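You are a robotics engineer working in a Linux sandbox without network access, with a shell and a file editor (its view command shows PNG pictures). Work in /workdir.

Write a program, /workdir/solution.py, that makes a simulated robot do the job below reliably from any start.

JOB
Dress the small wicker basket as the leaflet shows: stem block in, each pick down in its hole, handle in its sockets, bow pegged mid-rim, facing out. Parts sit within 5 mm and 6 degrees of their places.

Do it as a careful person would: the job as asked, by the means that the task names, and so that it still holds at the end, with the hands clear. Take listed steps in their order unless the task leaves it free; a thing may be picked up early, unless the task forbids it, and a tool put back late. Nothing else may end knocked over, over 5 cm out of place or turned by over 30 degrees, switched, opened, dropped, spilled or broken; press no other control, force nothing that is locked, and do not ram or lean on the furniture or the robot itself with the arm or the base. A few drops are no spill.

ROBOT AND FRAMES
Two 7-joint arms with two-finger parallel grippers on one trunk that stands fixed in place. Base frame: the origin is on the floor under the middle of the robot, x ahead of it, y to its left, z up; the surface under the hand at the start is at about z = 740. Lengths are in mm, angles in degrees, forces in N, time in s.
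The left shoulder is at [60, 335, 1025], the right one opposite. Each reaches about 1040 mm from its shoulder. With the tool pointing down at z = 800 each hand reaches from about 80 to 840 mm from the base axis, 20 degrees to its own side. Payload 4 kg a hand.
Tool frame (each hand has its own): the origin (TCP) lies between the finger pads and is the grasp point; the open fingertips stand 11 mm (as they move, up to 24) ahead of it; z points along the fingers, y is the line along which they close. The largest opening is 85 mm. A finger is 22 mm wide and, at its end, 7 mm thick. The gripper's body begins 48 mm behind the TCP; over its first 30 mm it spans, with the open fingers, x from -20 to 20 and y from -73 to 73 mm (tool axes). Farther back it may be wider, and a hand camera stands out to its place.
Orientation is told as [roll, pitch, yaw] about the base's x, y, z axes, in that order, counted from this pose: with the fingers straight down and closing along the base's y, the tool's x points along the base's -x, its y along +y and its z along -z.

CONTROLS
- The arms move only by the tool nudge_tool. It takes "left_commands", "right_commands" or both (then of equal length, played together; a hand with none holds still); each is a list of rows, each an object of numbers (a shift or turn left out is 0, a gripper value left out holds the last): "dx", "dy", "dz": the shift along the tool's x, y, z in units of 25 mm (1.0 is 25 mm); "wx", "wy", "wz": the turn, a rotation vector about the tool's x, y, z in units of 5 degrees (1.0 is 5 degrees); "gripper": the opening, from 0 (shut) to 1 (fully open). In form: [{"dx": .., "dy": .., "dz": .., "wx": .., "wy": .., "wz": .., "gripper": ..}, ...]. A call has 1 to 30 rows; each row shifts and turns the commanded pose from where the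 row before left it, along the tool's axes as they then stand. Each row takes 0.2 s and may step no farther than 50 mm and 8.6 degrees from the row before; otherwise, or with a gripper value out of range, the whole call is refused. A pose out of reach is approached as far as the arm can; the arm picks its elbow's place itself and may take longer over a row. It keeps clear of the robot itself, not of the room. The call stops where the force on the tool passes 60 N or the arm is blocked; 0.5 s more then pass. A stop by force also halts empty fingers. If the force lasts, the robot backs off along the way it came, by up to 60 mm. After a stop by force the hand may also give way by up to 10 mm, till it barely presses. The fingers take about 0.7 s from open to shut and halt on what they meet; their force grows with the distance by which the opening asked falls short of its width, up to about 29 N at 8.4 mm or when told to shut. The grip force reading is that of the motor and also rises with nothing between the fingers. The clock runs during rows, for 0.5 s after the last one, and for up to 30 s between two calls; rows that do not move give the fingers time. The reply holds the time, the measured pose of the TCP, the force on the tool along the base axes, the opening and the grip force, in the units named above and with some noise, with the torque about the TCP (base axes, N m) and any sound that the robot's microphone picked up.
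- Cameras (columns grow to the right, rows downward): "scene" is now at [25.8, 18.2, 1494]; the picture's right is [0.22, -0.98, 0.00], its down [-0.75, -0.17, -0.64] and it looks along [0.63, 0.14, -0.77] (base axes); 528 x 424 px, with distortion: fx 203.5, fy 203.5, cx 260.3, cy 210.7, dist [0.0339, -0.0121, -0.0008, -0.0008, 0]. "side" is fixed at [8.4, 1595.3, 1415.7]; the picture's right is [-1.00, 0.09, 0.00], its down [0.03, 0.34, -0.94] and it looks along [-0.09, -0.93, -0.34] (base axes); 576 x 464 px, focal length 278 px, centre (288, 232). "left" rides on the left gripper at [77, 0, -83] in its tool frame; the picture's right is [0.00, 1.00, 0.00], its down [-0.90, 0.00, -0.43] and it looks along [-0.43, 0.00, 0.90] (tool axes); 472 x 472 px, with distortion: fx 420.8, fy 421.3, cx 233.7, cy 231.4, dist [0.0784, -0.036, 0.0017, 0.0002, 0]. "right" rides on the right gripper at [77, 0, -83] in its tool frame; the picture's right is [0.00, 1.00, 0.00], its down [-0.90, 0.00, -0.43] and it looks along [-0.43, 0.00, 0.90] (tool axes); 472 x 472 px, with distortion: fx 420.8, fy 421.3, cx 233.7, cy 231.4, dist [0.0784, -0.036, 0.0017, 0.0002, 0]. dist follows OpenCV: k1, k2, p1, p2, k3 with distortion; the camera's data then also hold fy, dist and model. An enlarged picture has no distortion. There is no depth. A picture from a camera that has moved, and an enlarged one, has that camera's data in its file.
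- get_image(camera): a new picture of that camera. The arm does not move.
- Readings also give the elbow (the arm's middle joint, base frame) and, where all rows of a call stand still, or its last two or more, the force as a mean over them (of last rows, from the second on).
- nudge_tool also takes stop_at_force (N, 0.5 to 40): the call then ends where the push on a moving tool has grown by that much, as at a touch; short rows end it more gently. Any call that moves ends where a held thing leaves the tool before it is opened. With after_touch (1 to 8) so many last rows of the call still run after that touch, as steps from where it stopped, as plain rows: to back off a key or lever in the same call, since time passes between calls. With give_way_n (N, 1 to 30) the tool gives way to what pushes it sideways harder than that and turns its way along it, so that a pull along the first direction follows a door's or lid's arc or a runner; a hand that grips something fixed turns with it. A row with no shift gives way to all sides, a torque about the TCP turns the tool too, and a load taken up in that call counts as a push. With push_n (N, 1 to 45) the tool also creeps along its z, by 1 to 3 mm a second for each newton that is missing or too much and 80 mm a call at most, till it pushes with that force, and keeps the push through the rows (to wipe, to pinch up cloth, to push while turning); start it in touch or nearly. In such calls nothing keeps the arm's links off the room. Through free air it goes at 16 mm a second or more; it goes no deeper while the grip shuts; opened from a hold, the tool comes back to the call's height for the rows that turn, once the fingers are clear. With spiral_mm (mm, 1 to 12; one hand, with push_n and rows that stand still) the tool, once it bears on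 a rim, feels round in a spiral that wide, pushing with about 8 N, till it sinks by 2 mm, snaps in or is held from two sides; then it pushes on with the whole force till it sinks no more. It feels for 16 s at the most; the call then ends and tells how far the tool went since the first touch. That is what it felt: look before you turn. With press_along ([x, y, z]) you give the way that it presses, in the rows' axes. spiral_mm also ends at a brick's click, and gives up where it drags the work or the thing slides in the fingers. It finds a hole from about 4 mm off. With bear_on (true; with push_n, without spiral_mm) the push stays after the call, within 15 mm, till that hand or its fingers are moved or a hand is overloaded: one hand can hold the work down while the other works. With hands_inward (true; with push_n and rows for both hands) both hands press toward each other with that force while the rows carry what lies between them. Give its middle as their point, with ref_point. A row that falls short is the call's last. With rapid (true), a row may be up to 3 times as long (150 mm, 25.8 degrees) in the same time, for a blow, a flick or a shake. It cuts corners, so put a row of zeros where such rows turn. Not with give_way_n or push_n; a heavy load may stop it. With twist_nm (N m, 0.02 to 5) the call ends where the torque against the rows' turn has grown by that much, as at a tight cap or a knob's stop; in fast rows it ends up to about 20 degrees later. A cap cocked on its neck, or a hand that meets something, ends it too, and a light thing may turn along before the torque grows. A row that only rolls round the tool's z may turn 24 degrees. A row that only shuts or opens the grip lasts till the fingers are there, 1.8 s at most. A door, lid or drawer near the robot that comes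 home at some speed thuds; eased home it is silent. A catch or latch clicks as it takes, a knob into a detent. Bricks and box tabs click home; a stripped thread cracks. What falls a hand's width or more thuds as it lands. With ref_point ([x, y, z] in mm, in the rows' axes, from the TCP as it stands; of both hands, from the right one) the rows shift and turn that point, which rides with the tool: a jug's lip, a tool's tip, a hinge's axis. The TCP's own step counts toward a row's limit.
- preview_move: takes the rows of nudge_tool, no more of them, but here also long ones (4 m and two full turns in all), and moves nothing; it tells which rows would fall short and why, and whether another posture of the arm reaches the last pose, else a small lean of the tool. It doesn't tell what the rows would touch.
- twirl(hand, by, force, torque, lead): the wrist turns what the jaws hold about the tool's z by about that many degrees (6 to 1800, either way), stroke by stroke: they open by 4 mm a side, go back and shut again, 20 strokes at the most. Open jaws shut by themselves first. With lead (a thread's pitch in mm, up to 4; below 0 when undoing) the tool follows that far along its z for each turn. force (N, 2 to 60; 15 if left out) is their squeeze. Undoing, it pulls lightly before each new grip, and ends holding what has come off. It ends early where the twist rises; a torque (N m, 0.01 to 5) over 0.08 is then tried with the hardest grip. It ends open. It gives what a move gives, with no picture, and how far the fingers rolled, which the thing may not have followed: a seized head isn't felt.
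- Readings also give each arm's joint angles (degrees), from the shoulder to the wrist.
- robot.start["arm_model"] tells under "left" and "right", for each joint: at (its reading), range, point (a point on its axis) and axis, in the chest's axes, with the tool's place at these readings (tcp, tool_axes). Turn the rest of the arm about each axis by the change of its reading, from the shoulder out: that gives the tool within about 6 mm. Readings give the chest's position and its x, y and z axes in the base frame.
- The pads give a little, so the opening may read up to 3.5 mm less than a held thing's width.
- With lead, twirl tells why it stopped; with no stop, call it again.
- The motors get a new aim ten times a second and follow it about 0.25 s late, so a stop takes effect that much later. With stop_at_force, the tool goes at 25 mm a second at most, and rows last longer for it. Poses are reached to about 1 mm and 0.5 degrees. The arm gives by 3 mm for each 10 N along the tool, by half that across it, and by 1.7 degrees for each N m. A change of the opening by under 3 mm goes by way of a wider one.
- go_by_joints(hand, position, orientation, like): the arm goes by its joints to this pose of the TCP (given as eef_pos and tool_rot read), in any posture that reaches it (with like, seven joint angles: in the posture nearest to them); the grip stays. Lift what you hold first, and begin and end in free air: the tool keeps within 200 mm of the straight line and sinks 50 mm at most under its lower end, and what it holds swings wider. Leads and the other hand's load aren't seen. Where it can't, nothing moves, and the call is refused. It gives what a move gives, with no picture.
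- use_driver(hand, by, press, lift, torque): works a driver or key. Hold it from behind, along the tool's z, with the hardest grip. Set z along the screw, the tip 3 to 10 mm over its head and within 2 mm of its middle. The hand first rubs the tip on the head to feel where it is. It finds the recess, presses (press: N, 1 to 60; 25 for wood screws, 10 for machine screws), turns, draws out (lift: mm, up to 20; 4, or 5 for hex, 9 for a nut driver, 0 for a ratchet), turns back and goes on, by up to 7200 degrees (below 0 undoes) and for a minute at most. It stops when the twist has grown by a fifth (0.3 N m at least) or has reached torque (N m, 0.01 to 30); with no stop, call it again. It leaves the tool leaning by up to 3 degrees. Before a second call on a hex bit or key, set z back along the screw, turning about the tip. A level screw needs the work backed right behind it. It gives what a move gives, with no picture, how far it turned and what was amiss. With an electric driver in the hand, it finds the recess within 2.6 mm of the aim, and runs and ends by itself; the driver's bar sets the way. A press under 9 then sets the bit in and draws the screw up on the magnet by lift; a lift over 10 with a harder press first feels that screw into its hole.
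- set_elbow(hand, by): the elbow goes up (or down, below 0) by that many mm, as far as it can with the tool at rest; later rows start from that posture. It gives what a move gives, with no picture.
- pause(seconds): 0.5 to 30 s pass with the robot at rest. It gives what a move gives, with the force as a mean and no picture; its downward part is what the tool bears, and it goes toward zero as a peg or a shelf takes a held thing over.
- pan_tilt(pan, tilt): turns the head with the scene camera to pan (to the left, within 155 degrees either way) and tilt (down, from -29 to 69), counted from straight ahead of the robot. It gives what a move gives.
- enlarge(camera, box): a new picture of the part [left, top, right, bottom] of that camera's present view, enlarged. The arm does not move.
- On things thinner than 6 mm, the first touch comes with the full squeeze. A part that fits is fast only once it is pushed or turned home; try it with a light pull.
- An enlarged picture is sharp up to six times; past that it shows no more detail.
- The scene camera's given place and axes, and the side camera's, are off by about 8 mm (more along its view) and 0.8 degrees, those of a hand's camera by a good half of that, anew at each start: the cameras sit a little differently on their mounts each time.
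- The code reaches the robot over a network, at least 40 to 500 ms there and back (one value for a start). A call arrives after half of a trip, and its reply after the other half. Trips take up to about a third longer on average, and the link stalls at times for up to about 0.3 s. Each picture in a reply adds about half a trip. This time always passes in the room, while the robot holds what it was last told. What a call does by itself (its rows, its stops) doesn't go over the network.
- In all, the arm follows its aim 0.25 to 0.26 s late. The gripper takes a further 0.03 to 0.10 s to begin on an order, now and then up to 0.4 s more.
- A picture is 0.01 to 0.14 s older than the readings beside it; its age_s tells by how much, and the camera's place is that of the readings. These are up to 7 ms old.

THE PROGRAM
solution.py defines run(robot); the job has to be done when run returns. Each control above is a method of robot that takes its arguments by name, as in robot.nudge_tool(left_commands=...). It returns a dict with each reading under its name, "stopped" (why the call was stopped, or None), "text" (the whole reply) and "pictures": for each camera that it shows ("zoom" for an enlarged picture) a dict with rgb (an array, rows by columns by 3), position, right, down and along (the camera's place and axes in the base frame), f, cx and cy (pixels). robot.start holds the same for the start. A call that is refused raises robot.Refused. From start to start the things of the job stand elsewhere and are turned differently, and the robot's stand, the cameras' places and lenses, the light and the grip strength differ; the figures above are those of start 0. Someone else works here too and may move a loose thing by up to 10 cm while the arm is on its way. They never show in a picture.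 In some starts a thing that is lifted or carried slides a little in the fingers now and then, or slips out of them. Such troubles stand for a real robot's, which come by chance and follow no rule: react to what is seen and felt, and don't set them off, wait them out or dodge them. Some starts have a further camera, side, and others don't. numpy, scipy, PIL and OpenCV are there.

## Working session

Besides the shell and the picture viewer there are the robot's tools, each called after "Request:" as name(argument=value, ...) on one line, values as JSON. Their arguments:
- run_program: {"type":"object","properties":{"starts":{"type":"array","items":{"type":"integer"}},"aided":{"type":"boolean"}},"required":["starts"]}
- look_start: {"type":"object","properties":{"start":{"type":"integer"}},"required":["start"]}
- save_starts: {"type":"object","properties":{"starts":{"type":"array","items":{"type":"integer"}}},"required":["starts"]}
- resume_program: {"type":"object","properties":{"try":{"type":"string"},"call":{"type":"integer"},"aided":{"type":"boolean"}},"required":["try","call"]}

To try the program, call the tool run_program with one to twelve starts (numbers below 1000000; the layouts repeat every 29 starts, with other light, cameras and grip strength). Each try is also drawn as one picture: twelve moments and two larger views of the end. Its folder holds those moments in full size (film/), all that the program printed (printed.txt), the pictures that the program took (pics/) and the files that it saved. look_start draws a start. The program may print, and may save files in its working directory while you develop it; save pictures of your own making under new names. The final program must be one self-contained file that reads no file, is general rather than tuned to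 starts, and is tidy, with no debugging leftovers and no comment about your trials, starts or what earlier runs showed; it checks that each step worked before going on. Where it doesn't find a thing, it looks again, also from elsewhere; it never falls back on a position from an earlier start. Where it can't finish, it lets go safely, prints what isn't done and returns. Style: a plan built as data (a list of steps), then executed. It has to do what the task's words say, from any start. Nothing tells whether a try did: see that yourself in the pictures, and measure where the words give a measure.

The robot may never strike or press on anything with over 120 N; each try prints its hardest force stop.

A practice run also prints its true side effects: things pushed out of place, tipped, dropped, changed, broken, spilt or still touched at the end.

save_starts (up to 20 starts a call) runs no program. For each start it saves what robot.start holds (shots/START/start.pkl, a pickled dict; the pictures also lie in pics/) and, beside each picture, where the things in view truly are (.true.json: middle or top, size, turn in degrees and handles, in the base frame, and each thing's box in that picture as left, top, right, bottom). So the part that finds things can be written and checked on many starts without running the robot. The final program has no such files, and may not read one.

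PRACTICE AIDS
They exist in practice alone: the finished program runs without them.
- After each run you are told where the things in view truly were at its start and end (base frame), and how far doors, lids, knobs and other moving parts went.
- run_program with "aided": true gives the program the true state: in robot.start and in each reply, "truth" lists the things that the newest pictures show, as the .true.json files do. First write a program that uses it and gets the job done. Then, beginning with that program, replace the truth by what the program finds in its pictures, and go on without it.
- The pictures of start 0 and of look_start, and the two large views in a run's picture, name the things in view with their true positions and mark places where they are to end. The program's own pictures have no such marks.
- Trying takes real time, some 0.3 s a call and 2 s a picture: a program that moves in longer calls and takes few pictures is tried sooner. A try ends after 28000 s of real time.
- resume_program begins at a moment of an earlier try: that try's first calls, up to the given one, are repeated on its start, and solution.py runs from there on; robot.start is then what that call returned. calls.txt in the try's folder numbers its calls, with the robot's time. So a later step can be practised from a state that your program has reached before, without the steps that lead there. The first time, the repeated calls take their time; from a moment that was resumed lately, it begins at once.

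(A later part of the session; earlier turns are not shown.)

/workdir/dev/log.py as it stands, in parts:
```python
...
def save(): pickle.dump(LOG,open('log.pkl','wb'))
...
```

```bash
cd /workdir; awk '$1>=436 && $1<=485' runs/041_start164/calls.txt | tr '\n' ';'; echo; awk '$1>=598 && $1<=650' runs/041_start164/calls.txt | tr '\n' ';'; echo; python - <<'E'
from PIL import Image, ImageDraw
N=['443_left','470_left','483_left','486_left','601_left','620_zoom','625_zoom','629_zoom','649_left','652_left','689_left','704_left']
W=Image.new('RGB',(472*4,472*3))
for i,n in enumerate(N):
    im=Image.open(f'runs/041_start164/pics/{n}.png').convert('RGB').resize((472,472)); ImageDraw.Draw(im).text((4,4),n,fill='yellow')
    W.paste(im,(472*(i%4),472*(i//4)))
W.save('tmp/s164.png')
E
```

```text
436 785.3 s nudge_tool;437 785.7 s get_image;438 787.8 s nudge_tool;439 788.9 s nudge_tool;440 789.3 s get_image;441 791.8 s nudge_tool;442 792.9 s nudge_tool;443 793.2 s get_image;444 795.4 s nudge_tool;445 800.0 s set_elbow;446 801.2 s set_elbow;447 802.3 s nudge_tool;448 802.7 s get_image;449 805.7 s nudge_tool;450 806.9 s set_elbow;451 808.0 s nudge_tool;452 808.4 s get_image;453 810.4 s nudge_tool;454 811.5 s nudge_tool;455 811.9 s get_image;456 814.1 s nudge_tool;457 815.2 s nudge_tool;458 815.5 s get_image;459 817.8 s nudge_tool;460 819.0 s nudge_tool;461 819.4 s get_image;462 822.8 s nudge_tool;463 828.0 s set_elbow;464 829.5 s set_elbow;465 831.3 s nudge_tool;466 831.6 s get_image;467 835.5 s nudge_tool;468 838.3 s set_elbow;469 839.5 s set_elbow;470 842.9 s nudge_tool;471 845.3 s set_elbow;472 846.8 s nudge_tool;473 847.8 s nudge_tool;474 848.2 s get_image;475 850.6 s nudge_tool;476 851.6 s nudge_tool;477 852.0 s get_image;478 854.5 s nudge_tool;479 855.5 s nudge_tool;480 855.9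 s get_image;481 858.0 s nudge_tool;482 859.1 s nudge_tool;483 859.4 s get_image;484 862.5 s nudge_tool;485 863.6 s nudge_tool;
598 1057.4 s get_image;599 1059.3 s nudge_tool;600 1060.4 s nudge_tool;601 1060.7 s get_image;602 1062.8 s nudge_tool;603 1064.0 s nudge_tool;604 1064.3 s get_image;605 1066.9 s nudge_tool;606 1068.0 s nudge_tool;607 1068.3 s get_image;608 1070.4 s nudge_tool;609 1075.3 s set_elbow;610 1076.8 s set_elbow;611 1077.9 s nudge_tool;612 1078.3 s get_image;613 1082.3 s nudge_tool;614 1083.4 s nudge_tool;615 1083.8 s get_image;616 1085.7 s nudge_tool;617 1086.8 s nudge_tool;618 1087.2 s get_image;619 1089.4 s nudge_tool;620 1090.5 s nudge_tool;621 1090.9 s get_image;622 1093.1 s nudge_tool;623 1094.2 s nudge_tool;624 1094.5 s get_image;625 1095.8 s nudge_tool;626 1097.8 s nudge_tool;627 1099.5 s nudge_tool;628 1104.1 s set_elbow;629 1105.4 s nudge_tool;630 1106.5 s nudge_tool;631 1106.9 s get_image;632 1130.2 s nudge_tool;633 1135.2 s nudge_tool;634 1138.2 s set_elbow;635 1139.3 s go_by_joints;636 1140.8 s nudge_tool;637 1144.1 s nudge_tool;638 1145.4 s go_by_joints;639 1146.7 s nudge_tool;640 1148.0 s nudge_tool;641 1149.7 s nudge_tool;642 1153.6 s nudge_tool;643 1155.3 s nudge_tool;644 1156.4 s nudge_tool;645 1156.8 s get_image;646 1158.7 s nudge_tool;647 1159.8 s nudge_tool;648 1160.2 s get_image;649 1162.6 s nudge_tool;650 1164.3 s set_elbow;
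```

View /workdir/tmp/s164.png

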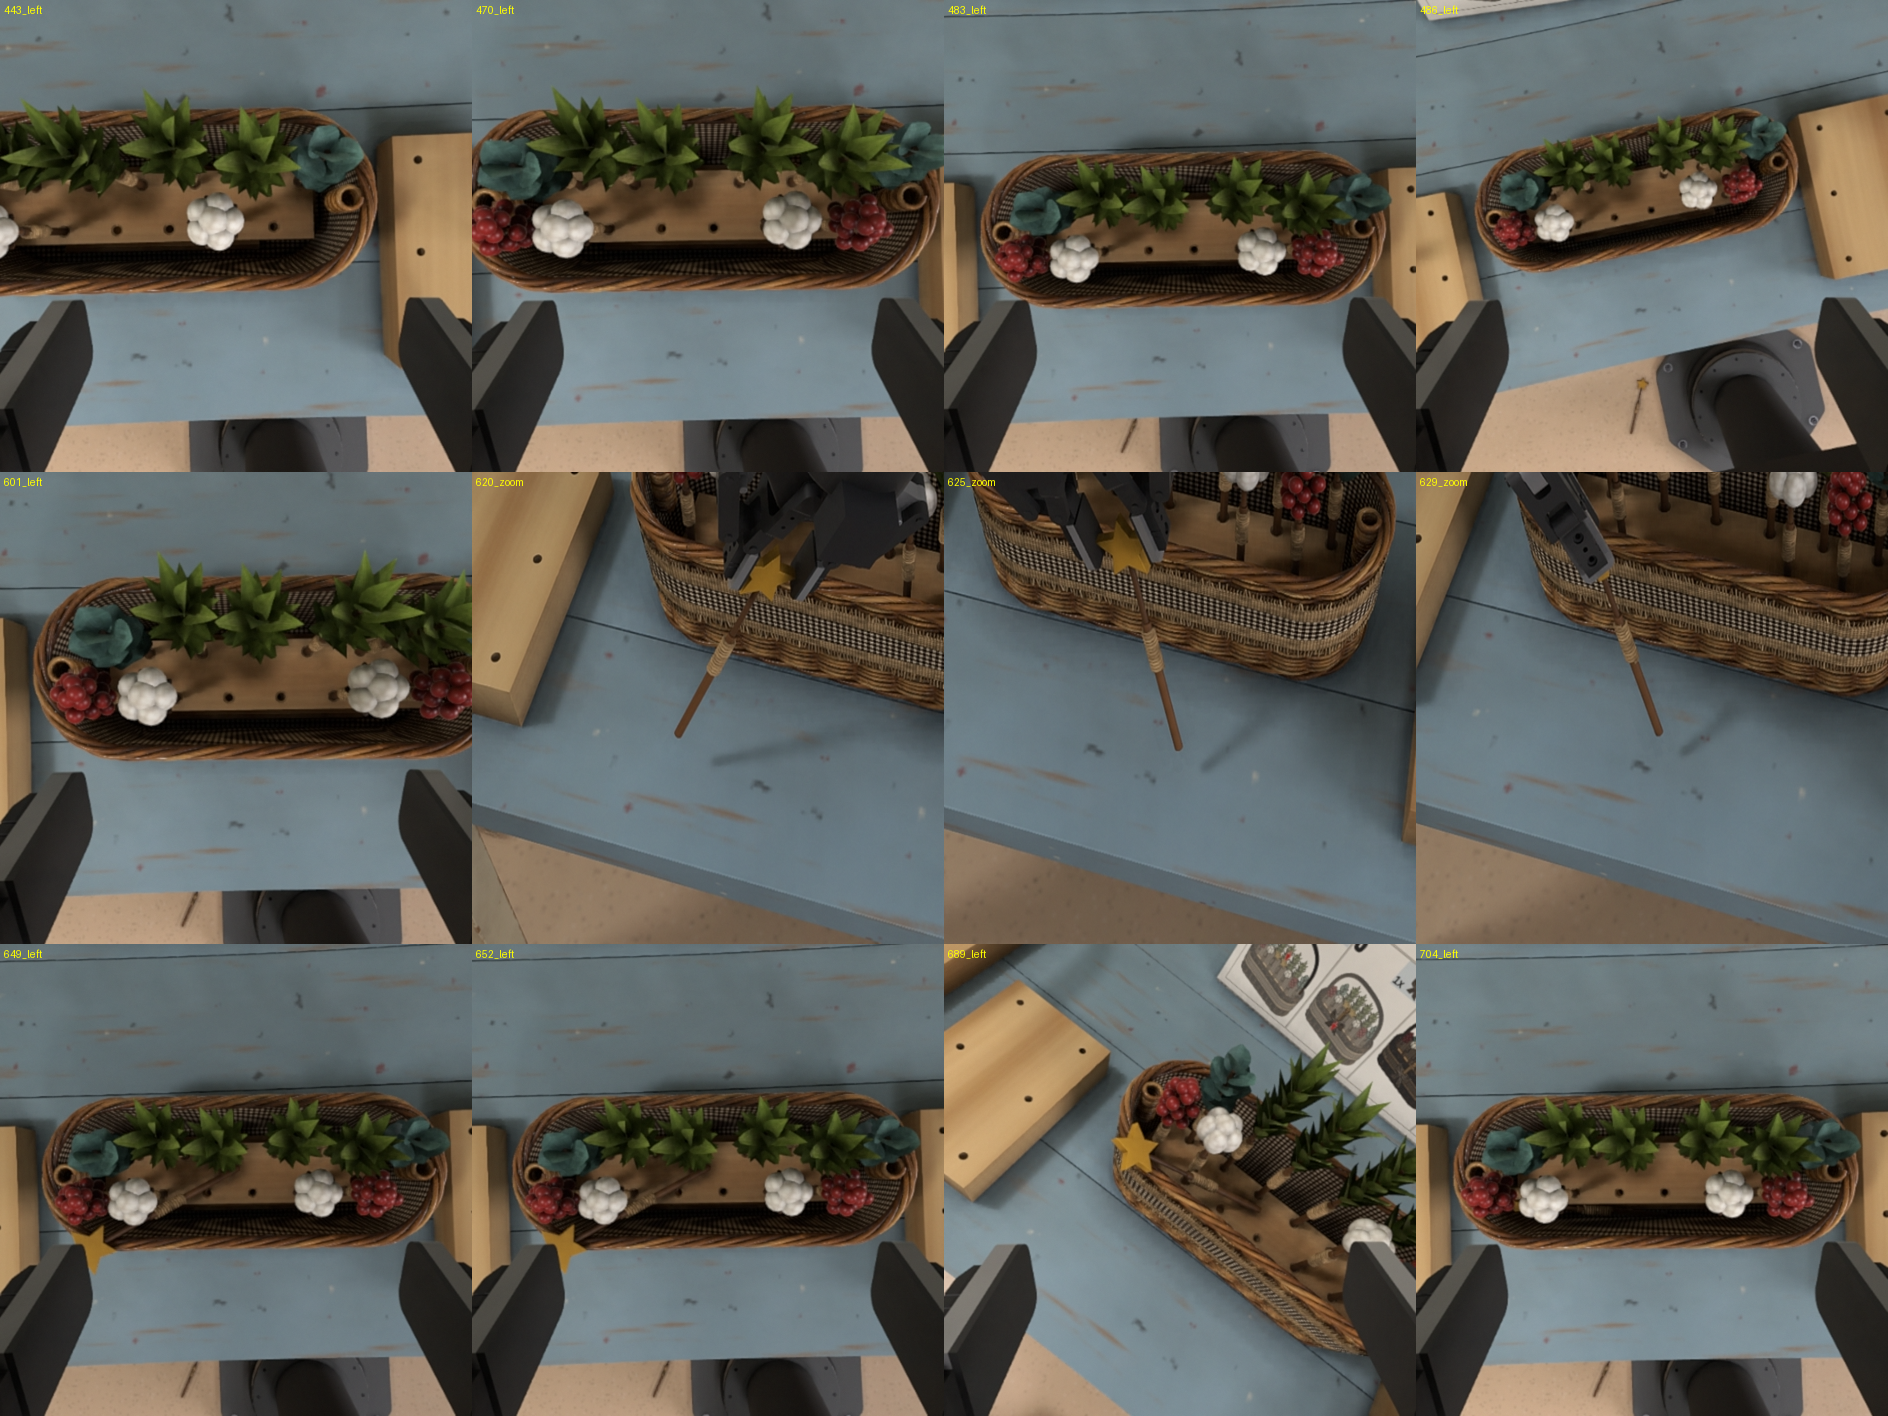

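```bash
cd /workdir; for d in runs/039_* runs/040_* runs/03[0-8]_*; do if grep -q "SLIP" $d/printed.txt 2>/dev/null; then echo "== $d"; grep -B3 -A1 "SLIP" $d/printed.txt | cut -c1-220; fi; done | head -150
```

```text
(no output)
```

```bash
cd /workdir; for d in runs/039_*; do echo "== $d"; awk '/take /{k=$0} /take star/{print} /gripped|hold|probe| in \[|^.* in |lean/{ if (k ~ /take star/ && $0 !~ /take/) print "    " $0}' $d/printed.txt | cut -c1-170; done | head -230
```

```text
== runs/039_start121
== runs/039_start126
== runs/039_start127
== runs/039_start128
== runs/039_start129
== runs/039_start131
== runs/039_start134
== runs/039_start137
== runs/039_start141
== runs/039_start143
```

```bash
cd /workdir; sed -n 1,60p src/e_room.py; awk '$1>=412 && $1<=440' runs/041_start164/calls.txt | tr '\n' ';'; echo; awk '$1>=525 && $1<=598' runs/041_start164/calls.txt | tr '\n' ';'
```

```text
# ---------------------------------------------------------------- keeping clear

def fingertip(opening):
    """How far the fingertips stand ahead of the TCP."""
    return np.interp(opening, [35, 56, 70, 85], [24, 20, 16, 11])


@cache
def hand_boxes(opening):
    """The hand as boxes in the tool frame: their middles and half sizes."""
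    inner, tip = opening / 2, fingertip(opening)
    finger = [(-11, 11, inner, inner + 6.5, tip - 7, tip), (-11, 11, inner, inner + 13, tip - 39, tip - 7),
              (-20, 20, inner, inner + 32, tip - 70, tip - 41)]
    spans = finger + [(x0, x1, -y1, -y0, z0, z1) for x0, x1, y0, y1, z0, z1 in finger] + [
        (-20, 20, -68, 68, -95, -48), (-38, 38, -38, 38, -130, -95), (-55, -30, -20, 20, -125, -80),
        (35, 100, -15, 15, -118, -80), (-45, 82, -52, 52, -165, -130), (-46, 46, -46, 46, -350, -165)]
    spans = np.reshape(spans, (-1, 3, 2))
    return spans.mean(2), (spans[..., 1] - spans[..., 0]) / 2


def table_gap(pose, opening):
    middles, halves = hand_boxes(opening)
    return (pose[2, 3] + middles @ pose[2, :3] - halves @ np.abs(pose[2, :3])).min() - TABLE


def hand_gap(pose, opening, obstacles):
    """The least distance from the hand to some balls."""
    middles, halves = hand_boxes(opening)
    local = (obstacles[:, :3] - pose[:3, 3]) @ pose[:3, :3]
    near = (np.abs(local[:, 0]) < 135) & (np.abs(local[:, 1]) < 105) & (local[:, 2] < 62)
    beyond = np.abs(local[near, None] - middles) - halves
    return (norm(beyond.clip(0)) + beyond.max(2).clip(max=0) - obstacles[near, 3:]).min(initial=20)


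def ball_gap(first, second):
    low, high = first[:, :3].min(0) - 55, first[:, :3].max(0) + 55
    second = second[np.all((second[:, :3] > low) & (second[:, :3] < high), 1)]
    return (cdist(first[:, :3], second[:, :3]) - first[:, 3:] - second[:, 3]).min(initial=20)


def gap_at(arm, pose, obstacles):
    """The least distance from the hand, and what it holds, to the obstacles and the table."""
    opening = round(arm.width)
    gap = min(hand_gap(pose, opening, obstacles), table_gap(pose, opening))
    if arm.held is None:
        return gap
    load = arm.held.balls(pose @ arm.hold)
    return min(gap, ball_gap(load, obstacles), lowest(load) - TABLE)


def poses_along(path, pitch=12):
    for first, second in zip(path, path[1:]):
        count = int((norm(second[:3, 3] - first[:3, 3]) + 2.5 * norm(turn_between(first, second))) / pitch) + 1
        for share in np.arange(1, count + 1) / count:
            yield between(first, second, share)


def detours(arm, start, goal):
412 745.7 s nudge_tool;413 746.8 s go_by_joints;414 749.8 s nudge_tool;415 751.5 s nudge_tool;416 753.4 s nudge_tool;417 755.3 s nudge_tool;418 756.4 s nudge_tool;419 756.7 s get_image;420 758.4 s nudge_tool;421 761.1 s nudge_tool;422 763.0 s go_by_joints;423 766.3 s nudge_tool;424 767.4 s go_by_joints;425 768.9 s nudge_tool;426 771.3 s nudge_tool;427 774.6 s nudge_tool;428 775.9 s nudge_tool;429 777.8 s nudge_tool;430 778.9 s nudge_tool;431 779.2 s get_image;432 780.9 s nudge_tool;433 782.0 s nudge_tool;434 782.4 s get_image;435 784.3 s nudge_tool;436 785.3 s nudge_tool;437 785.7 s get_image;438 787.8 s nudge_tool;439 788.9 s nudge_tool;440 789.3 s get_image;
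525 930.2 s nudge_tool;526 931.3 s nudge_tool;527 931.7 s get_image;528 934.3 s nudge_tool;529 936.1 s nudge_tool;530 936.5 s get_image;531 939.3 s nudge_tool;532 941.1 s nudge_tool;533 941.5 s get_image;534 943.6 s nudge_tool;535 944.8 s nudge_tool;536 945.1 s get_image;537 948.0 s nudge_tool;538 949.1 s nudge_tool;539 949.5 s get_image;540 953.6 s nudge_tool;541 956.7 s set_elbow;542 959.8 s nudge_tool;543 961.9 s set_elbow;544 962.9 s nudge_tool;545 963.3 s get_image;546 965.0 s nudge_tool;547 966.6 s nudge_tool;548 973.3 s go_by_joints;549 975.0 s nudge_tool;550 976.1 s go_by_joints;551 979.4 s nudge_tool;552 980.4 s go_by_joints;553 982.4 s nudge_tool;554 984.8 s nudge_tool;555 989.1 s nudge_tool;556 991.0 s nudge_tool;557 992.8 s go_by_joints;558 993.9 s go_by_joints;559 995.0 s go_by_joints;560 996.9 s nudge_tool;561 998.9 s nudge_tool;562 1003.5 s nudge_tool;563 1004.5 s nudge_tool;564 1004.9 s enlarge;565 1007.2 s nudge_tool;566 1009.1 s set_elbow;567 1010.2 s nudge_tool;568 1010.5 s enlarge;569 1013.1 s nudge_tool;570 1014.5 s set_elbow;571 1015.6 s nudge_tool;572 1016.1 s enlarge;573 1020.3 s nudge_tool;574 1022.4 s nudge_tool;575 1024.2 s go_by_joints;576 1025.3 s go_by_joints;577 1028.6 s nudge_tool;578 1029.7 s nudge_tool;579 1031.0 s nudge_tool;580 1032.8 s nudge_tool;581 1034.9 s nudge_tool;582 1036.1 s nudge_tool;583 1037.8 s nudge_tool;584 1039.4 s nudge_tool;585 1040.7 s nudge_tool;586 1041.8 s go_by_joints;587 1044.8 s nudge_tool;588 1046.5 s nudge_tool;589 1048.2 s nudge_tool;590 1050.1 s nudge_tool;591 1051.2 s nudge_tool;592 1051.6 s get_image;593 1052.9 s nudge_tool;594 1054.0 s nudge_tool;595 1054.4 s get_image;596 1055.9 s nudge_tool;597 1057.0 s nudge_tool;598 1057.4 s get_image;
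```

```bash
cd /workdir; ls runs/039_start127; head -5 runs/039_start127/printed.txt; ls runs/039_start127/*.txt; cat mk.sh; ls dev; cat dev/log* 2>/dev/null | head -40; grep -rl "SLIP" runs --include=*.txt --include=*.log | head -40
```

```text
calls.txt
fall01.pkl
film
film.png
joints.txt
log.pkl
out.txt
pics
printed.txt
solution.py
state0.pkl
state1.pkl
state10.pkl
state11.pkl
state12.pkl
state13.pkl
state14.pkl
state15.pkl
state16.pkl
state17.pkl
state18.pkl
state19.pkl
state2.pkl
state20.pkl
state21.pkl
state22.pkl
state23.pkl
state24.pkl
state25.pkl
state26.pkl
state27.pkl
state28.pkl
state29.pkl
state3.pkl
state30.pkl
state31.pkl
state32.pkl
state33.pkl
state34.pkl
state35.pkl
state36.pkl
state37.pkl
state38.pkl
state39.pkl
state4.pkl
state40.pkl
state41.pkl
state42.pkl
state43.pkl
state44.pkl
state45.pkl
state46.pkl
state47.pkl
state48.pkl
state5.pkl
state6.pkl
state7.pkl
state8.pkl
state9.pkl
stem block in: the fingers did not get the block
willow pick in hole 3: the willow missed its hole
willow pick in hole 2: the willow missed its hole
eucalyptus pick in hole 6: the eucalyptus missed its hole
cotton pick in hole 11: the cotton missed its hole
runs/039_start127/calls.txt
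runs/039_start127/joints.txt
runs/039_start127/out.txt
runs/039_start127/printed.txt
#!/bin/bash
# mk.sh [RUN STEP]
cd /workdir; cat src/*.py dev/log.py ${DEV:-dev/none.py} > solution.py
if [ -n "$1" ]; then sed -i "s/^RESUME=None/RESUME=('$1',$2)/" solution.py; fi
python -c "import ast;ast.parse(open('solution.py').read())"
e1.py
e10.py
e11.py
e12.py
e13.py
e14.py
e15.py
e16.py
e17.py
e18.py
e19.py
e2.py
e20.py
e21.py
e22.py
e23.py
e3.py
e4.py
e5.py
e6.py
e7.py
e8.py
e9.py
lib0.py
log.py
none.py


import pickle, traceback, time, os
LOG=[]; TAG=['']; RIG=[None]; CALLS=[0]
OUT=open('out.txt','w'); JOINTS=open('joints.txt','w')
def note(*w):
    t=RIG[0].reading.get('time_s',0) if RIG[0] else 0
    print('%4.0f'%t,*[('%.2f'%x if isinstance(x,float) else str(x).replace('\n','')) for x in w],file=OUT,flush=True)
_pic=Rig.picture
def _logged(self,camera,box=None):
    p=_pic(self,camera,box)
    LOG.append(dict(cam=camera,box=box,pic=p,pose={a.name:a.pose for a in self.arms},truth=self.reading.get('truth'),tag=TAG[0],t=self.reading.get('time_s'),
       mount={a.name:(a.mount.copy(),a.scene_mount.copy()) for a in self.arms},hold={a.name:(a.held.kind,a.hold.copy()) for a in self.arms if a.held},
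       things=[(t.kind,t.pose.copy(),t.lost) for t in JOB[0].things] if JOB[0] else []))
    return p
Rig.picture=_logged
_call=Rig.call
JOB=[None]; VERBOSE=False
def _called(self,control,**k):
    RIG[0]=self; CALLS[0]+=1
    r=_call(self,control,**k)
    st=r.get('stopped')
    print(CALLS[0],'%.0f'%self.reading.get('time_s',0),control,*[np.round(self.reading[s+'_'+q]).astype(int).tolist() for s in ('left','right') for q in ('eef_pos','joint angles')],file=JOINTS,flush=True)
    if st and 'as much as was asked' not in st and 'left the tool' not in st: note('STOP',control,st)
    for key in r:
        if 'sound' in key or 'heard' in key: note('SOUND',key,r[key])
    return r
Rig.call=_called
def save(): pickle.dump(LOG,open('log.pkl','wb'))
def truth(rig,name): return [t for t in rig.reading.get('truth') or [] if name in t['name']]
np.set_printoptions(precision=1,suppress=True,linewidth=170)

def _flat(o,memo):
    if id(o) in memo: return ('ref',id(o))
    if isinstance(o,(Job,Rig,Arm,Thing,View,Move,Pinch)):
        memo[id(o)]=1
        return ('obj',type(o).__name__,id(o),{k:_flat(v,memo) for k,v in vars(o).items() if k!='robot'})
    if isinstance(o,list): return ('list',[_flat(v,memo) for v in o])
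    if isinstance(o,dict) and any(isinstance(v,(Thing,View)) for v in o.values()): return ('dict',{k:_flat(v,memo) for k,v in o.items()})
    if isinstance(o,dict): return ('val',{k:(dict(v) if isinstance(v,dict) else v) for k,v in o.items() if k!='pictures'})
runs/038_start46/out.txt
runs/036_start30/out.txt
runs/039_start134/out.txt
runs/033_start30/out.txt
runs/039_start127/out.txt
runs/039_start137/out.txt
runs/037_start36/out.txt
runs/028_start35/out.txt
runs/032_start19/out.txt
runs/021_start20/out.txt
runs/021_start0/out.txt
runs/039_start129/out.txt
runs/021_start8/out.txt
```

```bash
cd /workdir; for f in $(grep -rl "SLIP" runs --include=out.txt | sort); do echo "== $f"; grep -B3 "SLIP" $f | cut -c1-200; done | head -120
```

```text
== runs/021_start0/out.txt
 527 hole 6 2 [-1.1 -0.4  0. ]
 537 gripped berry 27.70 28.8 [-0.6  0.4  1.2]
 551 STOP nudge_tool stopped in row 1 (left hand): the held thing left the tool; the commanded pose is now the measured one
 551 SLIP the berry left the fingers
== runs/021_start20/out.txt
 458 hole 7 6 [-0.1  0.2  0. ]
 469 gripped cotton 22.40 8.7 [0.4 0.6 0.1]
 470 STOP nudge_tool stopped in row 5 (left hand): the held thing left the tool; the commanded pose is now the measured one
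 470 SLIP the cotton left the fingers
--
 588 hole 11 4 [-0.6  0.7  0. ]
 596 gripped berry 30.00 23.0 [0.7 1.9 1.2]
 603 STOP nudge_tool stopped in row 1 (left hand): the held thing left the tool; the commanded pose is now the measured one
 603 SLIP the berry left the fingers
== runs/021_start8/out.txt
 205 hole 3 10 [-0.6  0.3  0. ]
 214 gripped willow 38.60 20.9 [-0.9  0.8  0. ]
 227 STOP nudge_tool stopped in row 8 (right hand): the held thing left the tool; the commanded pose is now the measured one
 227 SLIP the willow left the fingers
== runs/028_start35/out.txt
 640 sightings 0
 648 sightings 0
 648 TROUBLE the held cotton cannot be measured
 649 SLIP stopped in row 1 (left hand): the held thing left the tool; the commanded pose is now the measured one 0.30 [524.1 163.5 922.2] [527.6 174.6 773.7]
== runs/032_start19/out.txt
 482 in [ 1.  -0.2 34.1]
 484 TROUBLE the cotton missed its hole
 498 SOUND heard thud, thud
 498 SLIP stopped in row 8 (left hand): the held thing left the tool; the commanded pose is now the measured one 0.10 [420.3 191.7 917.7] [419.2 197.3 770.2]
--
1597 take star left az 0.00 tilt 10.00 at 151.00 drop 3 base block
1609 gripped False 37.80 [-0.5  0.6  2.4]
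1614 SOUND heard thud
1614 SLIP stopped in row 12 (left hand): the held thing left the tool; the commanded pose is now the measured one 0.10 [ 528.6  140.9 1034.4] [530.5 140.4 868. ]
== runs/033_start30/out.txt
 538 TROUBLE the willow cannot be shown to the head camera
 538 == 11 letting go call 281 pic 70
 538 route loosened
 554 SLIP None 0.20 [525.2  73.9 817.9] [437.8 113.  791.8]
== runs/036_start30/out.txt
2350 sightings 3
2350 hold [[ 0.3 -0.   0.8]] 0.07
2364 in [-0.4 -0.6  9.5]
2367 SLIP stopped in row 1 (right hand): the held thing left the tool; the commanded pose is now the measured one 0.00 [632.7 264.8 866.6] [653.7 265.8 765.9]
--
2624 sightings 2
2624 hold [[40.8 -4.  23. ]] 0.38
2633 SOUND heard thud
2633 SLIP stopped (left hand): the held thing left the tool; the commanded pose is now the measured one 0.00 [647.  282.6 959. ] [656.4 267.4 822.7]
== runs/037_start36/out.txt
2087 sightings 3
2087 hold [[0.3 0.9 1.4]] 0.19
2087 lean 14.00
2104 SLIP stopped in row 9 (left hand): the held thing left the tool; the commanded pose is now the measured one 0.00 [566.5  40.6 876.5] [592.1  43.  775.2]
== runs/038_start46/out.txt
 115 block [546.2 133.5 740. ] -15.25 [12, 12]
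 115 take block left az -90.00 tilt 10.00 at 42.00 drop 34 base basket lean 10.00
 129 gripped False 56.10 [0.7 1.2 0.6]
 131 SLIP stopped in row 6 (left hand): the held thing left the tool; the commanded pose is now the measured one 0.00 [547.2 134.9 864.9] [546.8 132.7 809.2]
--
1554 by joints right [ 65.2  15.8  14.8 128.6 -83.3 -29.   56.2]
1574 gripped False 3.50 [-0.2 -0.3  0.8]
1579 drawn [0. 0. 1.] True 0.10
1586 SLIP stopped in row 7 (left hand): the held thing left the tool; the commanded pose is now the measured one 0.10 [592.9 112.4 793. ] [617.7 103.6 767.7]
--
2546 by joints left [ 74.9  19.7  16.1 132.8 -79.5 -33.4  44.2]
2566 gripped False 3.60 [ 0.2 -0.7  1.8]
2571 drawn [0. 0. 1.] True 0.00
2576 SLIP stopped in row 9 (left hand): the held thing left the tool; the commanded pose is now the measured one 0.00 [550.4  39.2 784.4] [652.6   1.8 762.1]
== runs/039_start127/out.txt
 677 hole 8 1 [ 0.1 -1.4  0. ]
 677 take star left az 0.00 tilt 10.00 at 151.00 drop 15 base block lean 10.00
 688 gripped False 37.80 [-0.6  0.1  1.1]
 690 SLIP stopped in row 7 (left hand): the held thing left the tool; the commanded pose is now the measured one 0.30 [495.5 428.7 980.2] [495.6 460.3 817.2]
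== runs/039_start129/out.txt
 780 sightings 3
 780 hold [[ 1.4 -9.5  2.8]] 0.09
 780 lean 14.00
 783 SLIP stopped in row 13 (left hand): the held thing left the tool; the commanded pose is now the measured one 0.10 [ 563.    99.6 1025.3] [579.7  75.4 864.3]
== runs/039_start134/out.txt
 135 take block left az -90.00 tilt 0.00 at 42.00 drop 30 base basket lean 0.00
 150 gripped False 55.90 [ 1.1 -1.9  2. ]
 154 SOUND heard thud
 154 SLIP stopped in row 8 (left hand): the held thing left the tool; the commanded pose is now the measured one 0.10 [553.9 157.1 924.6] [553.6 157.8 867.6]
== runs/039_start137/out.txt
 256 block [515.3 213.2 740. ] 2.44 [12, 12]
 256 take block left az -90.00 tilt 0.00 at 42.00 drop 30 base basket lean 0.00
 274 gripped False 56.20 [ 0.1  0.6 -0.4]
 276 SLIP stopped in row 6 (left hand): the held thing left the tool; the commanded pose is now the measured one 0.00 [515.6 213.6 855.6] [515.8 213.7 800. ]
```

```bash
cd /workdir; for d in runs/039_*; do echo "== $d"; awk '/take /{k=$0} /take star/{print} /gripped|hold|probe| in \[|touch/{ if (k ~ /take star/ && $0 !~ /take/) print "    " $0}' $d/out.txt | cut -c1-150; done | head -200; echo; echo holds; for d in runs/03[3-9]_*; do awk -v d=$d '/take /{k=$3} / hold /{print substr(d,6), k, $0}' $d/out.txt 2>/dev/null; done | cut -c1-110
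```

```text
== runs/039_start121
 535 take star left az 0.00 tilt 10.00 at 151.00 drop 3 base block lean 10.00
     545 gripped False 37.80 [0.  0.1 2.3]
     558 in [-0.4  0.2  2.6]
     560 probe [ 17.8 -27.4]
 568 take star left az 0.00 tilt 10.00 at 151.00 drop 15 base block lean 10.00
     578 gripped False 38.00 [-0.2  0.6  0.2]
     592 in [ 0.1  0.4 15.5]
     594 probe [ 24.1 -29.5]
     604 touch -0.20
== runs/039_start126
 592 take star left az 0.00 tilt 10.00 at 151.00 drop 3 base block lean 10.00
     602 gripped False 37.70 [0.1 0.8 0.4]
     616 in [1.  0.2 3.9]
     619 probe [ 21.  -21.8]
     629 touch -0.10
 635 take star left az 0.00 tilt 10.00 at 151.00 drop 15 base block lean 10.00
     646 gripped False 37.30 [-1.   0.   0.1]
     660 in [ 0.7 -0.1 15.6]
     663 probe [ 15.3 -22.4]
     673 touch 0.10
== runs/039_start127
 648 take star left az 0.00 tilt 10.00 at 151.00 drop 3 base block lean 10.00
     656 gripped False 37.70 [ 0.  -0.1  1.9]
     668 in [0.8 0.3 3.4]
     671 probe [ 27.  -13.9]
 677 take star left az 0.00 tilt 10.00 at 151.00 drop 15 base block lean 10.00
     688 gripped False 37.80 [-0.6  0.1  1.1]
 719 take star left az 0.00 tilt 10.00 at 151.00 drop 15 base block lean 10.00
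     737 gripped False 37.90 [-0.2 -0.2 -0.3]
     749 in [ 0.2  0.  15.2]
     752 probe [ 25.2 -35.1]
     761 touch 0.20
== runs/039_start128
 627 take star left az 0.00 tilt 10.00 at 151.00 drop 3 base block lean 10.00
     638 gripped False 38.00 [ 0.5 -0.5  0.4]
     652 in [ 0.7 -0.   2.8]
     655 probe [ 19.6 -22.2]
 662 take star left az 0.00 tilt 10.00 at 151.00 drop 15 base block lean 10.00
     672 gripped False 37.50 [ 0.  -0.1  0. ]
     684 in [ 1.2 -1.2 14.8]
     687 probe [ 24.9 -27.4]
     696 touch 0.70
== runs/039_start129
 739 take star left az 0.00 tilt 10.00 at 151.00 drop 3 base block lean 10.00
     749 gripped False 38.00 [0.2 0.2 0.7]
     762 in [-0.9  0.2 32.8]
     780 hold [[ 1.4 -9.5  2.8]] 0.09
1864 take star left az 0.00 tilt 10.00 at 151.00 drop 3 base block lean 10.00
    1874 gripped False 37.70 [-0.7 -0.6 -0.6]
    1889 in [-0.8  0.8  1.9]
    1892 probe [ 31. -22.]
== runs/039_start131
 518 take star left az 0.00 tilt 10.00 at 151.00 drop 3 base block lean 10.00
     529 gripped False 37.90 [-1.   0.5  0.7]
     541 in [-0.5  0.7  2.4]
     543 probe [  7.9 -23.9]
 551 take star left az 0.00 tilt 10.00 at 151.00 drop 15 base block lean 10.00
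     561 gripped False 37.70 [-0.2  0.1  0.5]
     573 in [ 0.   0.1 15. ]
     576 probe [ 23.8 -16. ]
     585 touch -5.00
== runs/039_start134
 759 take star left az 0.00 tilt 10.00 at 151.00 drop 3 base block lean 10.00
     770 gripped False 38.00 [-0.2 -0.4  0.4]
     782 in [-0.9  0.4  3.4]
     785 probe [ 12.9 -22.9]
 792 take star left az 0.00 tilt 10.00 at 151.00 drop 15 base block lean 10.00
     804 gripped False 38.20 [ 0.2 -0.1  0.6]
     816 in [ 0.7  0.3 15.1]
     819 probe [ 24.9 -28. ]
     829 touch -5.00
== runs/039_start137
 915 take star left az 0.00 tilt 10.00 at 151.00 drop 3 base block lean 10.00
     926 gripped False 37.60 [ 0.1 -0.5  0.2]
     939 in [ 1.2 -0.1 33.7]
     955 hold [[-0.8 11.6  2.3]] 0.05
     970 in [ 0.3 -0.2  3. ]
     974 probe [ 20.2 -14. ]
 982 take star left az 0.00 tilt 10.00 at 151.00 drop 15 base block lean 10.00
     995 gripped False 37.60 [-0.2 -0.4 -0.2]
    1010 in [ 1.  -0.5 14.7]
    1016 probe [ 16.8 -15.1]
    1028 touch -1.30
== runs/039_start141
 530 take star left az 0.00 tilt 10.00 at 151.00 drop 3 base block lean 10.00
     541 gripped False 37.60 [-0.5  0.1  0.7]
     552 in [-0.5  0.1  2.6]
     555 probe [ 21.  -25.4]
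 562 take star left az 0.00 tilt 10.00 at 151.00 drop 15 base block lean 10.00
     571 gripped False 38.20 [-0.9  1.  -0.2]
     585 in [ 0.4  0.7 15.6]
     588 probe [ 26.4 -23. ]
     597 touch 0.70
== runs/039_start143
 676 take star left az 0.00 tilt 10.00 at 151.00 drop 3 base block lean 10.00
     686 gripped False 37.50 [-0.3  0.1  0.4]
     700 in [-0.3  0.2  4.1]
     702 probe [ 13.8 -26. ]
     712 touch -3.90
 718 take star left az 0.00 tilt 10.00 at 151.00 drop 15 base block lean 10.00
     728 gripped False 37.80 [-0.4 -0.8 -0.4]
     741 in [-0.1  0.5 14.7]
     743 probe [ 31.1 -25.6]
     753 touch -0.10

holds
033_start30 eucalyptus 1414 hold [[ 10.1 -11.9  19.1]] 2.57
033_start30 eucalyptus 1428 hold [[-9.1 12.5 -7.8]] 0.47
033_start30 eucalyptus 1464 hold [[ 5.9  4.5 -6. ]] 1.49
033_start30 eucalyptus 1480 hold [[-0.1  4.3 -1.4]] 0.05
033_start30 berry 2592 hold [[-17.6 -46.6  32. ]] 3.85
033_start30 berry 2606 hold [[  8.6  -8.3 -13.4]] 0.83
033_start58 eucalyptus  873 hold [[-0.2 -9.6 11.9]] 4.94
033_start58 eucalyptus  885 hold [[-0.7 16.3 -2.1]] 2.86
033_start58 eucalyptus  896 hold [[ 1.5 -6.4 -6.4]] 0.61
036_start30 willow  329 hold [[ 0.6 -0.8  4.6]] 0.05
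036_start30 eucalyptus 1559 hold [[  3.2 -14.6   1.5]] 0.08
036_start30 eucalyptus 1742 hold [[-0.4 -0.7  0.3]] 0.10
036_start30 cotton 1911 hold [[ 3.  -0.9 -1.4]] 0.12
036_start30 cotton 1948 hold [[ 0.6 -0.7  0.1]] 0.04
036_start30 cotton 2146 hold [[ 3.2 -1.2 -2. ]] 0.15
036_start30 berry 2350 hold [[ 0.3 -0.   0.8]] 0.07
036_start30 berry 2624 hold [[40.8 -4.  23. ]] 0.38
036_start30 berry 2793 hold [[ -4.4 -11.1   2.6]] 0.08
036_start30 star 2938 hold [[-0.  -0.6 -2.4]] 1.86
036_start30 star 2951 hold [[-0.4  0.9  3.6]] 0.07
036_start30 star 3005 hold [[5.7 1.4 0.9]] 0.09
036_start30 star 3034 hold [[ 3.3  0.2 -0.3]] 0.12
036_start30 star 3063 hold [[ 4.   0.4 -0.1]] 0.12
036_start9 willow  325 hold [[-1.2 -1.3  5.7]] 0.15
036_start9 willow  486 hold [[ 1.   1.1 -0.2]] 0.21
036_start9 willow  619 hold [[ 0.4 -0.6  7. ]] 0.15
036_start9 willow  908 hold [[-3.2  3.3  1.8]] 0.10
036_start9 eucalyptus 1069 hold [[-2.1 -1.1  6.9]] 0.09
036_start9 eucalyptus 1261 hold [[ 0.8 22.2 -1.5]] 0.34
036_start9 cotton 1413 hold [[ 1.7 -0.9 -0.5]] 0.09
036_start9 cotton 1572 hold [[ 2.1  2.  -3.2]] 0.66
036_start9 cotton 1625 hold [[ 0.6 -2.6  0.5]] 0.03
036_start9 berry 1993 hold [[ 2.3 -2.1  0.2]] 0.11
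036_start9 berry 2035 hold [[-0.4  0.4 -0.4]] 0.11
036_start9 berry 2080 hold [[ 0.2 -1.5  0. ]] 0.10
037_start36 willow  348 hold [[-0.  -0.   1.2]] 0.16
037_start36 willow  512 hold [[-2.5  0.9  1.5]] 0.12
037_start36 willow  541 hold [[-0.4  0.5  0.6]] 0.13
037_start36 willow  700 hold [[ 5.9 -0.6 13.7]] 12.21
037_start36 willow  712 hold [[ -5.6   0.7 -10.4]] 0.23
037_start36 willow  898 hold [[0.3 0.6 8.7]] 0.07
037_start36 willow 1032 hold [[-0.3 -0.9  1.7]] 0.12
037_start36 eucalyptus 1396 hold [[0.9 9.1 5.4]] 3.99
037_start36 eucalyptus 1407 hold [[ 0.9  7.8 -6.2]] 0.14
037_start36 cotton 1642 hold [[ 5.5 -2.3 -3.9]] 0.12
037_start36 cotton 1809 hold [[-5.5  9.4  8.7]] 0.30
037_start36 berry 2087 hold [[0.3 0.9 1.4]] 0.19
037_start36 berry 2239 hold [[ 0.2 -1.6 -0.6]] 0.12
037_start58 willow  295 hold [[ 8.5 -1.1  7. ]] 0.08
037_start58 willow  410 hold [[1.5 0.8 0.9]] 0.11
037_start58 willow  673 hold [[-10.2 -18.2  26.9]] 3.77
037_start58 willow  682 hold [[-0.7 -0.9  7.9]] 4.17
037_start58 willow  692 hold [[ 3.2  3.9 -2.3]] 4.85
037_start58 willow  800 hold [[0.5 0.5 1. ]] 0.03
037_start58 willow  947 hold [[2.5 1.7 9.5]] 3.39
037_start58 willow  960 hold [[-2.4 -1.9 -3.1]] 0.20
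037_start58 willow 1206 hold [[ -7.2 -13.7  21.2]] 3.16
037_start58 willow 1216 hold [[ 3.7  6.4 -8.5]] 7.15
037_start58 willow 1226 hold [[-1.  -1.8  5.8]] 3.27
037_start58 willow 1338 hold [[ 0.2 -0.5  0.7]] 0.11
037_start58 eucalyptus 1504 hold [[ 5.7 -6.2  2.2]] 0.04
037_start58 eucalyptus 1799 hold [[-1.2 21.9 -1.1]] 0.06
037_start58 cotton 1970 hold [[ 0.6 -2.3 -4.1]] 0.05
037_start58 cotton 2003 hold [[ 0.8  0.3 -0.8]] 0.16
037_start58 berry 2265 hold [[1.  1.3 0.9]] 0.19
037_start58 berry 2422 hold [[ 4.5  5.9 -0.1]] 0.22
037_start58 berry 2572 hold [[  0.3 -10.9   1.9]] 0.07
038_start33 willow  371 hold [[-0.2 -0.   6.4]] 0.15
038_start33 willow  725 hold [[2.7 1.4 6.8]] 0.56
038_start33 willow  903 hold [[-1.1  0.3  4.1]] 0.07
038_start33 willow 1085 hold [[-0.4 -3.   6.7]] 0.14
038_start33 eucalyptus 1400 hold [[ 7.7 -4.6 -1. ]] 0.06
038_start33 eucalyptus 1544 hold [[-0.6 -0.1  0.8]] 0.14
038_start33 cotton 1857 hold [[ 2.2  0.1 -3.3]] 0.07
038_start33 cotton 1907 hold [[-0.4  0.3  0.5]] 0.04
038_start33 cotton 2234 hold [[ 2.2  0.4 -1.3]] 0.11
038_start33 berry 2534 hold [[ 2.7 -3.1  1.1]] 0.12
038_start33 berry 2782 hold [[ 0.5  8.8 -2.6]] 1.48
038_start33 berry 2800 hold [[2.2 8.3 1.4]] 0.09
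038_start46 willow  325 hold [[ 1.8 -0.3  3.2]] 0.17
038_start46 willow  362 hold [[ 1.4  1.  -0.2]] 0.12
038_start46 willow  547 hold [[ 1.5 -1.7  9. ]] 0.11
038_start46 willow  700 hold [[ 0.9 10.5  9.2]] 0.20
038_start46 willow  966 hold [[2.1 2.  8.2]] 0.46
038_start46 eucalyptus 1123 hold [[1.3 3.9 7.7]] 0.19
038_start46 eucalyptus 1160 hold [[-4.9  5.9 -0.3]] 0.17
038_start46 eucalyptus 1324 hold [[ 2.9 -0.7 -0.2]] 0.11
038_start46 cotton 1695 hold [[3.8 0.5 0.3]] 0.18
038_start46 cotton 1730 hold [[-10.5  -0.1  -1.1]] 0.31
038_start46 berry 2028 hold [[6.2 5.8 2.7]] 2.55
038_start46 berry 2044 hold [[-1.6 -2.3  0. ]] 1.12
038_start46 berry 2063 hold [[-0.4 -1.3  0.3]] 0.09
038_start46 berry 2109 hold [[ 7.8  5.2 -0.1]] 0.29
038_start46 star 2311 hold [[-3.2 -1.4  0.4]] 1.00
038_start46 star 2325 hold [[ 3.5  1.6 -0.6]] 2.35
038_start46 star 2339 hold [[-1.  -0.1  1.5]] 0.05
039_start126 willow  294 hold [[1.9 1.8 0.9]] 0.04
039_start127 willow  226 hold [[-4.1 -4.8  0.8]] 0.09
039_start127 willow  316 hold [[2.2 1.5 1.8]] 0.05
039_start127 eucalyptus  451 hold [[-6.2  1.8  0.4]] 0.12
039_start127 cotton  548 hold [[ 0.4 -0.4  2.4]] 0.21
039_start128 willow  206 hold [[-18.8  -5.5  -3.1]] 0.04
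039_start128 willow  263 hold [[-14.6   1.5   1.8]] 0.06
039_start128 willow  321 hold [[10.2  1.2  2.3]] 0.11
039_start128 eucalyptus  420 hold [[ 1.2 -2.3  1. ]] 0.05
039_start129 willow  232 hold [[ -4.  -15.    3.2]] 0.26
039_start129 cotton  511 hold [[-1.3  0.1  2.3]] 0.23
039_start129 cotton  588 hold [[-0.5 -0.4  2.4]] 0.17
039_start129 berry  702 hold [[0.6 0.6 1.1]] 0.09
039_start129 star  780 hold [[ 1.4 -9.5  2.8]] 0.09
039_start134 willow  349 hold [[3.1 1.4 0.4]] 0.03
039_start134 willow  409 hold [[-0.5 -0.5 -0.2]] 0.05
039_start134 willow  462 hold [[-14.9  -7.5   5.4]] 1.73
039_start134 willow  474 hold [[-2.4 -8.  -4.1]] 0.07
039_start137 willow  390 hold [[6.8 7.6 2.6]] 0.15
039_start137 berry  795 hold [[ 1.1 -2.3  0.3]] 0.30
039_start137 berry  875 hold [[-1.1 -0.2  1.7]] 0.09
039_start137 star  955 hold [[-0.8 11.6  2.3]] 0.05
039_start141 eucalyptus  340 hold [[ 3.4 -0.   1.4]] 0.14
039_start143 willow  291 hold [[-1.3  0.6  1.7]] 0.07
039_start143 eucalyptus  445 hold [[-2.  -0.2  0.5]] 0.09
039_start143 berry  636 hold [[-1.   0.2  0.3]] 0.11
```

```bash
cd /workdir; cmp solution.py runs/041_start173/solution.py && echo "identical to the tried file"; python -c "import solution; print(len(solution.PLAN),'steps')"; grep -nE "note\(|open\(|pickle|truth|\.save|imwrite|imread|TODO|debug|trial|start [0-9]" solution.py; grep -n "print(" solution.py; sed -n 1,24p solution.py; for s in 173 147 148 152 154 159 161 167 169; do echo "-- $s"; cat runs/041_start$s/printed.txt; done
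```

```text
identical to the tried file
48 steps
647:        pose, misfit = fit_level(pose, lambda trial: np.sum(
648:            (placed(inverse(trial), edges) - points[found]) * normals[found], 1), reach / 4)
694:    pose, misfit = fit_level(pose, lambda trial: (placed(trial, model) - seen)[:, :2], 1.5)
2224:            print(f"{name}: {trouble}")
2238:    print("Not done: " + "; ".join(undone) if undone else "The basket is dressed.")
"""Dress the small wicker basket: stem block, twelve picks, handle and bow.

The things are found in the cameras' pictures and set in one by one; each is checked by touch or by sight.
PLAN, at the end of this file, lists the steps.

Lengths are in mm and angles in degrees. A pose is a 4 x 4 matrix in the base frame.
"""
import copy
import itertools
from contextlib import suppress
from dataclasses import dataclass, replace
from functools import cache, cached_property

import cv2
import numpy as np
from scipy import ndimage
from scipy.optimize import least_squares
from scipy.spatial import KDTree
from scipy.spatial.distance import cdist
from scipy.spatial.transform import Rotation


class Trouble(Exception):
    """A step did not work."""
-- 173
The basket is dressed.
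-- 147
willow pick in hole 5: the willow missed its hole
cotton pick in hole 11: the cotton missed its hole
berry pick in hole 12: the berry missed its hole
The basket is dressed.
-- 148
willow pick in hole 4: the willow missed its hole
eucalyptus pick in hole 1: the eucalyptus missed its hole
handle in its sockets: the handle missed its hole
The basket is dressed.
-- 152
star pick in hole 9: the star missed its hole
The basket is dressed.
-- 154
eucalyptus pick in hole 6: the eucalyptus missed its hole
berry pick in hole 12: the berry missed its hole
berry pick in hole 12: the berry missed its hole
The basket is dressed.
-- 159
stem block in: the block left the fingers
stem block in: the basket is not to be seen
willow pick in hole 5: the willow missed its hole
willow pick in hole 5: the willow missed its hole
eucalyptus pick in hole 1: the eucalyptus missed its hole
eucalyptus pick in hole 6: the eucalyptus missed its hole
berry pick in hole 12: the berry missed its hole
The basket is dressed.
-- 161
willow pick in hole 5: the willow missed its hole
star pick in hole 10: the star missed its hole
star pick in hole 9: the star missed its hole
The basket is dressed.
-- 167
stem block in: the basket is not to be seen
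willow pick in hole 3: the willow missed its hole
The basket is dressed.
-- 169
willow pick in hole 3: the willow missed its hole
handle in its sockets: the handle missed its hole
handle in its sockets: the handle missed its hole
The basket is dressed.
```

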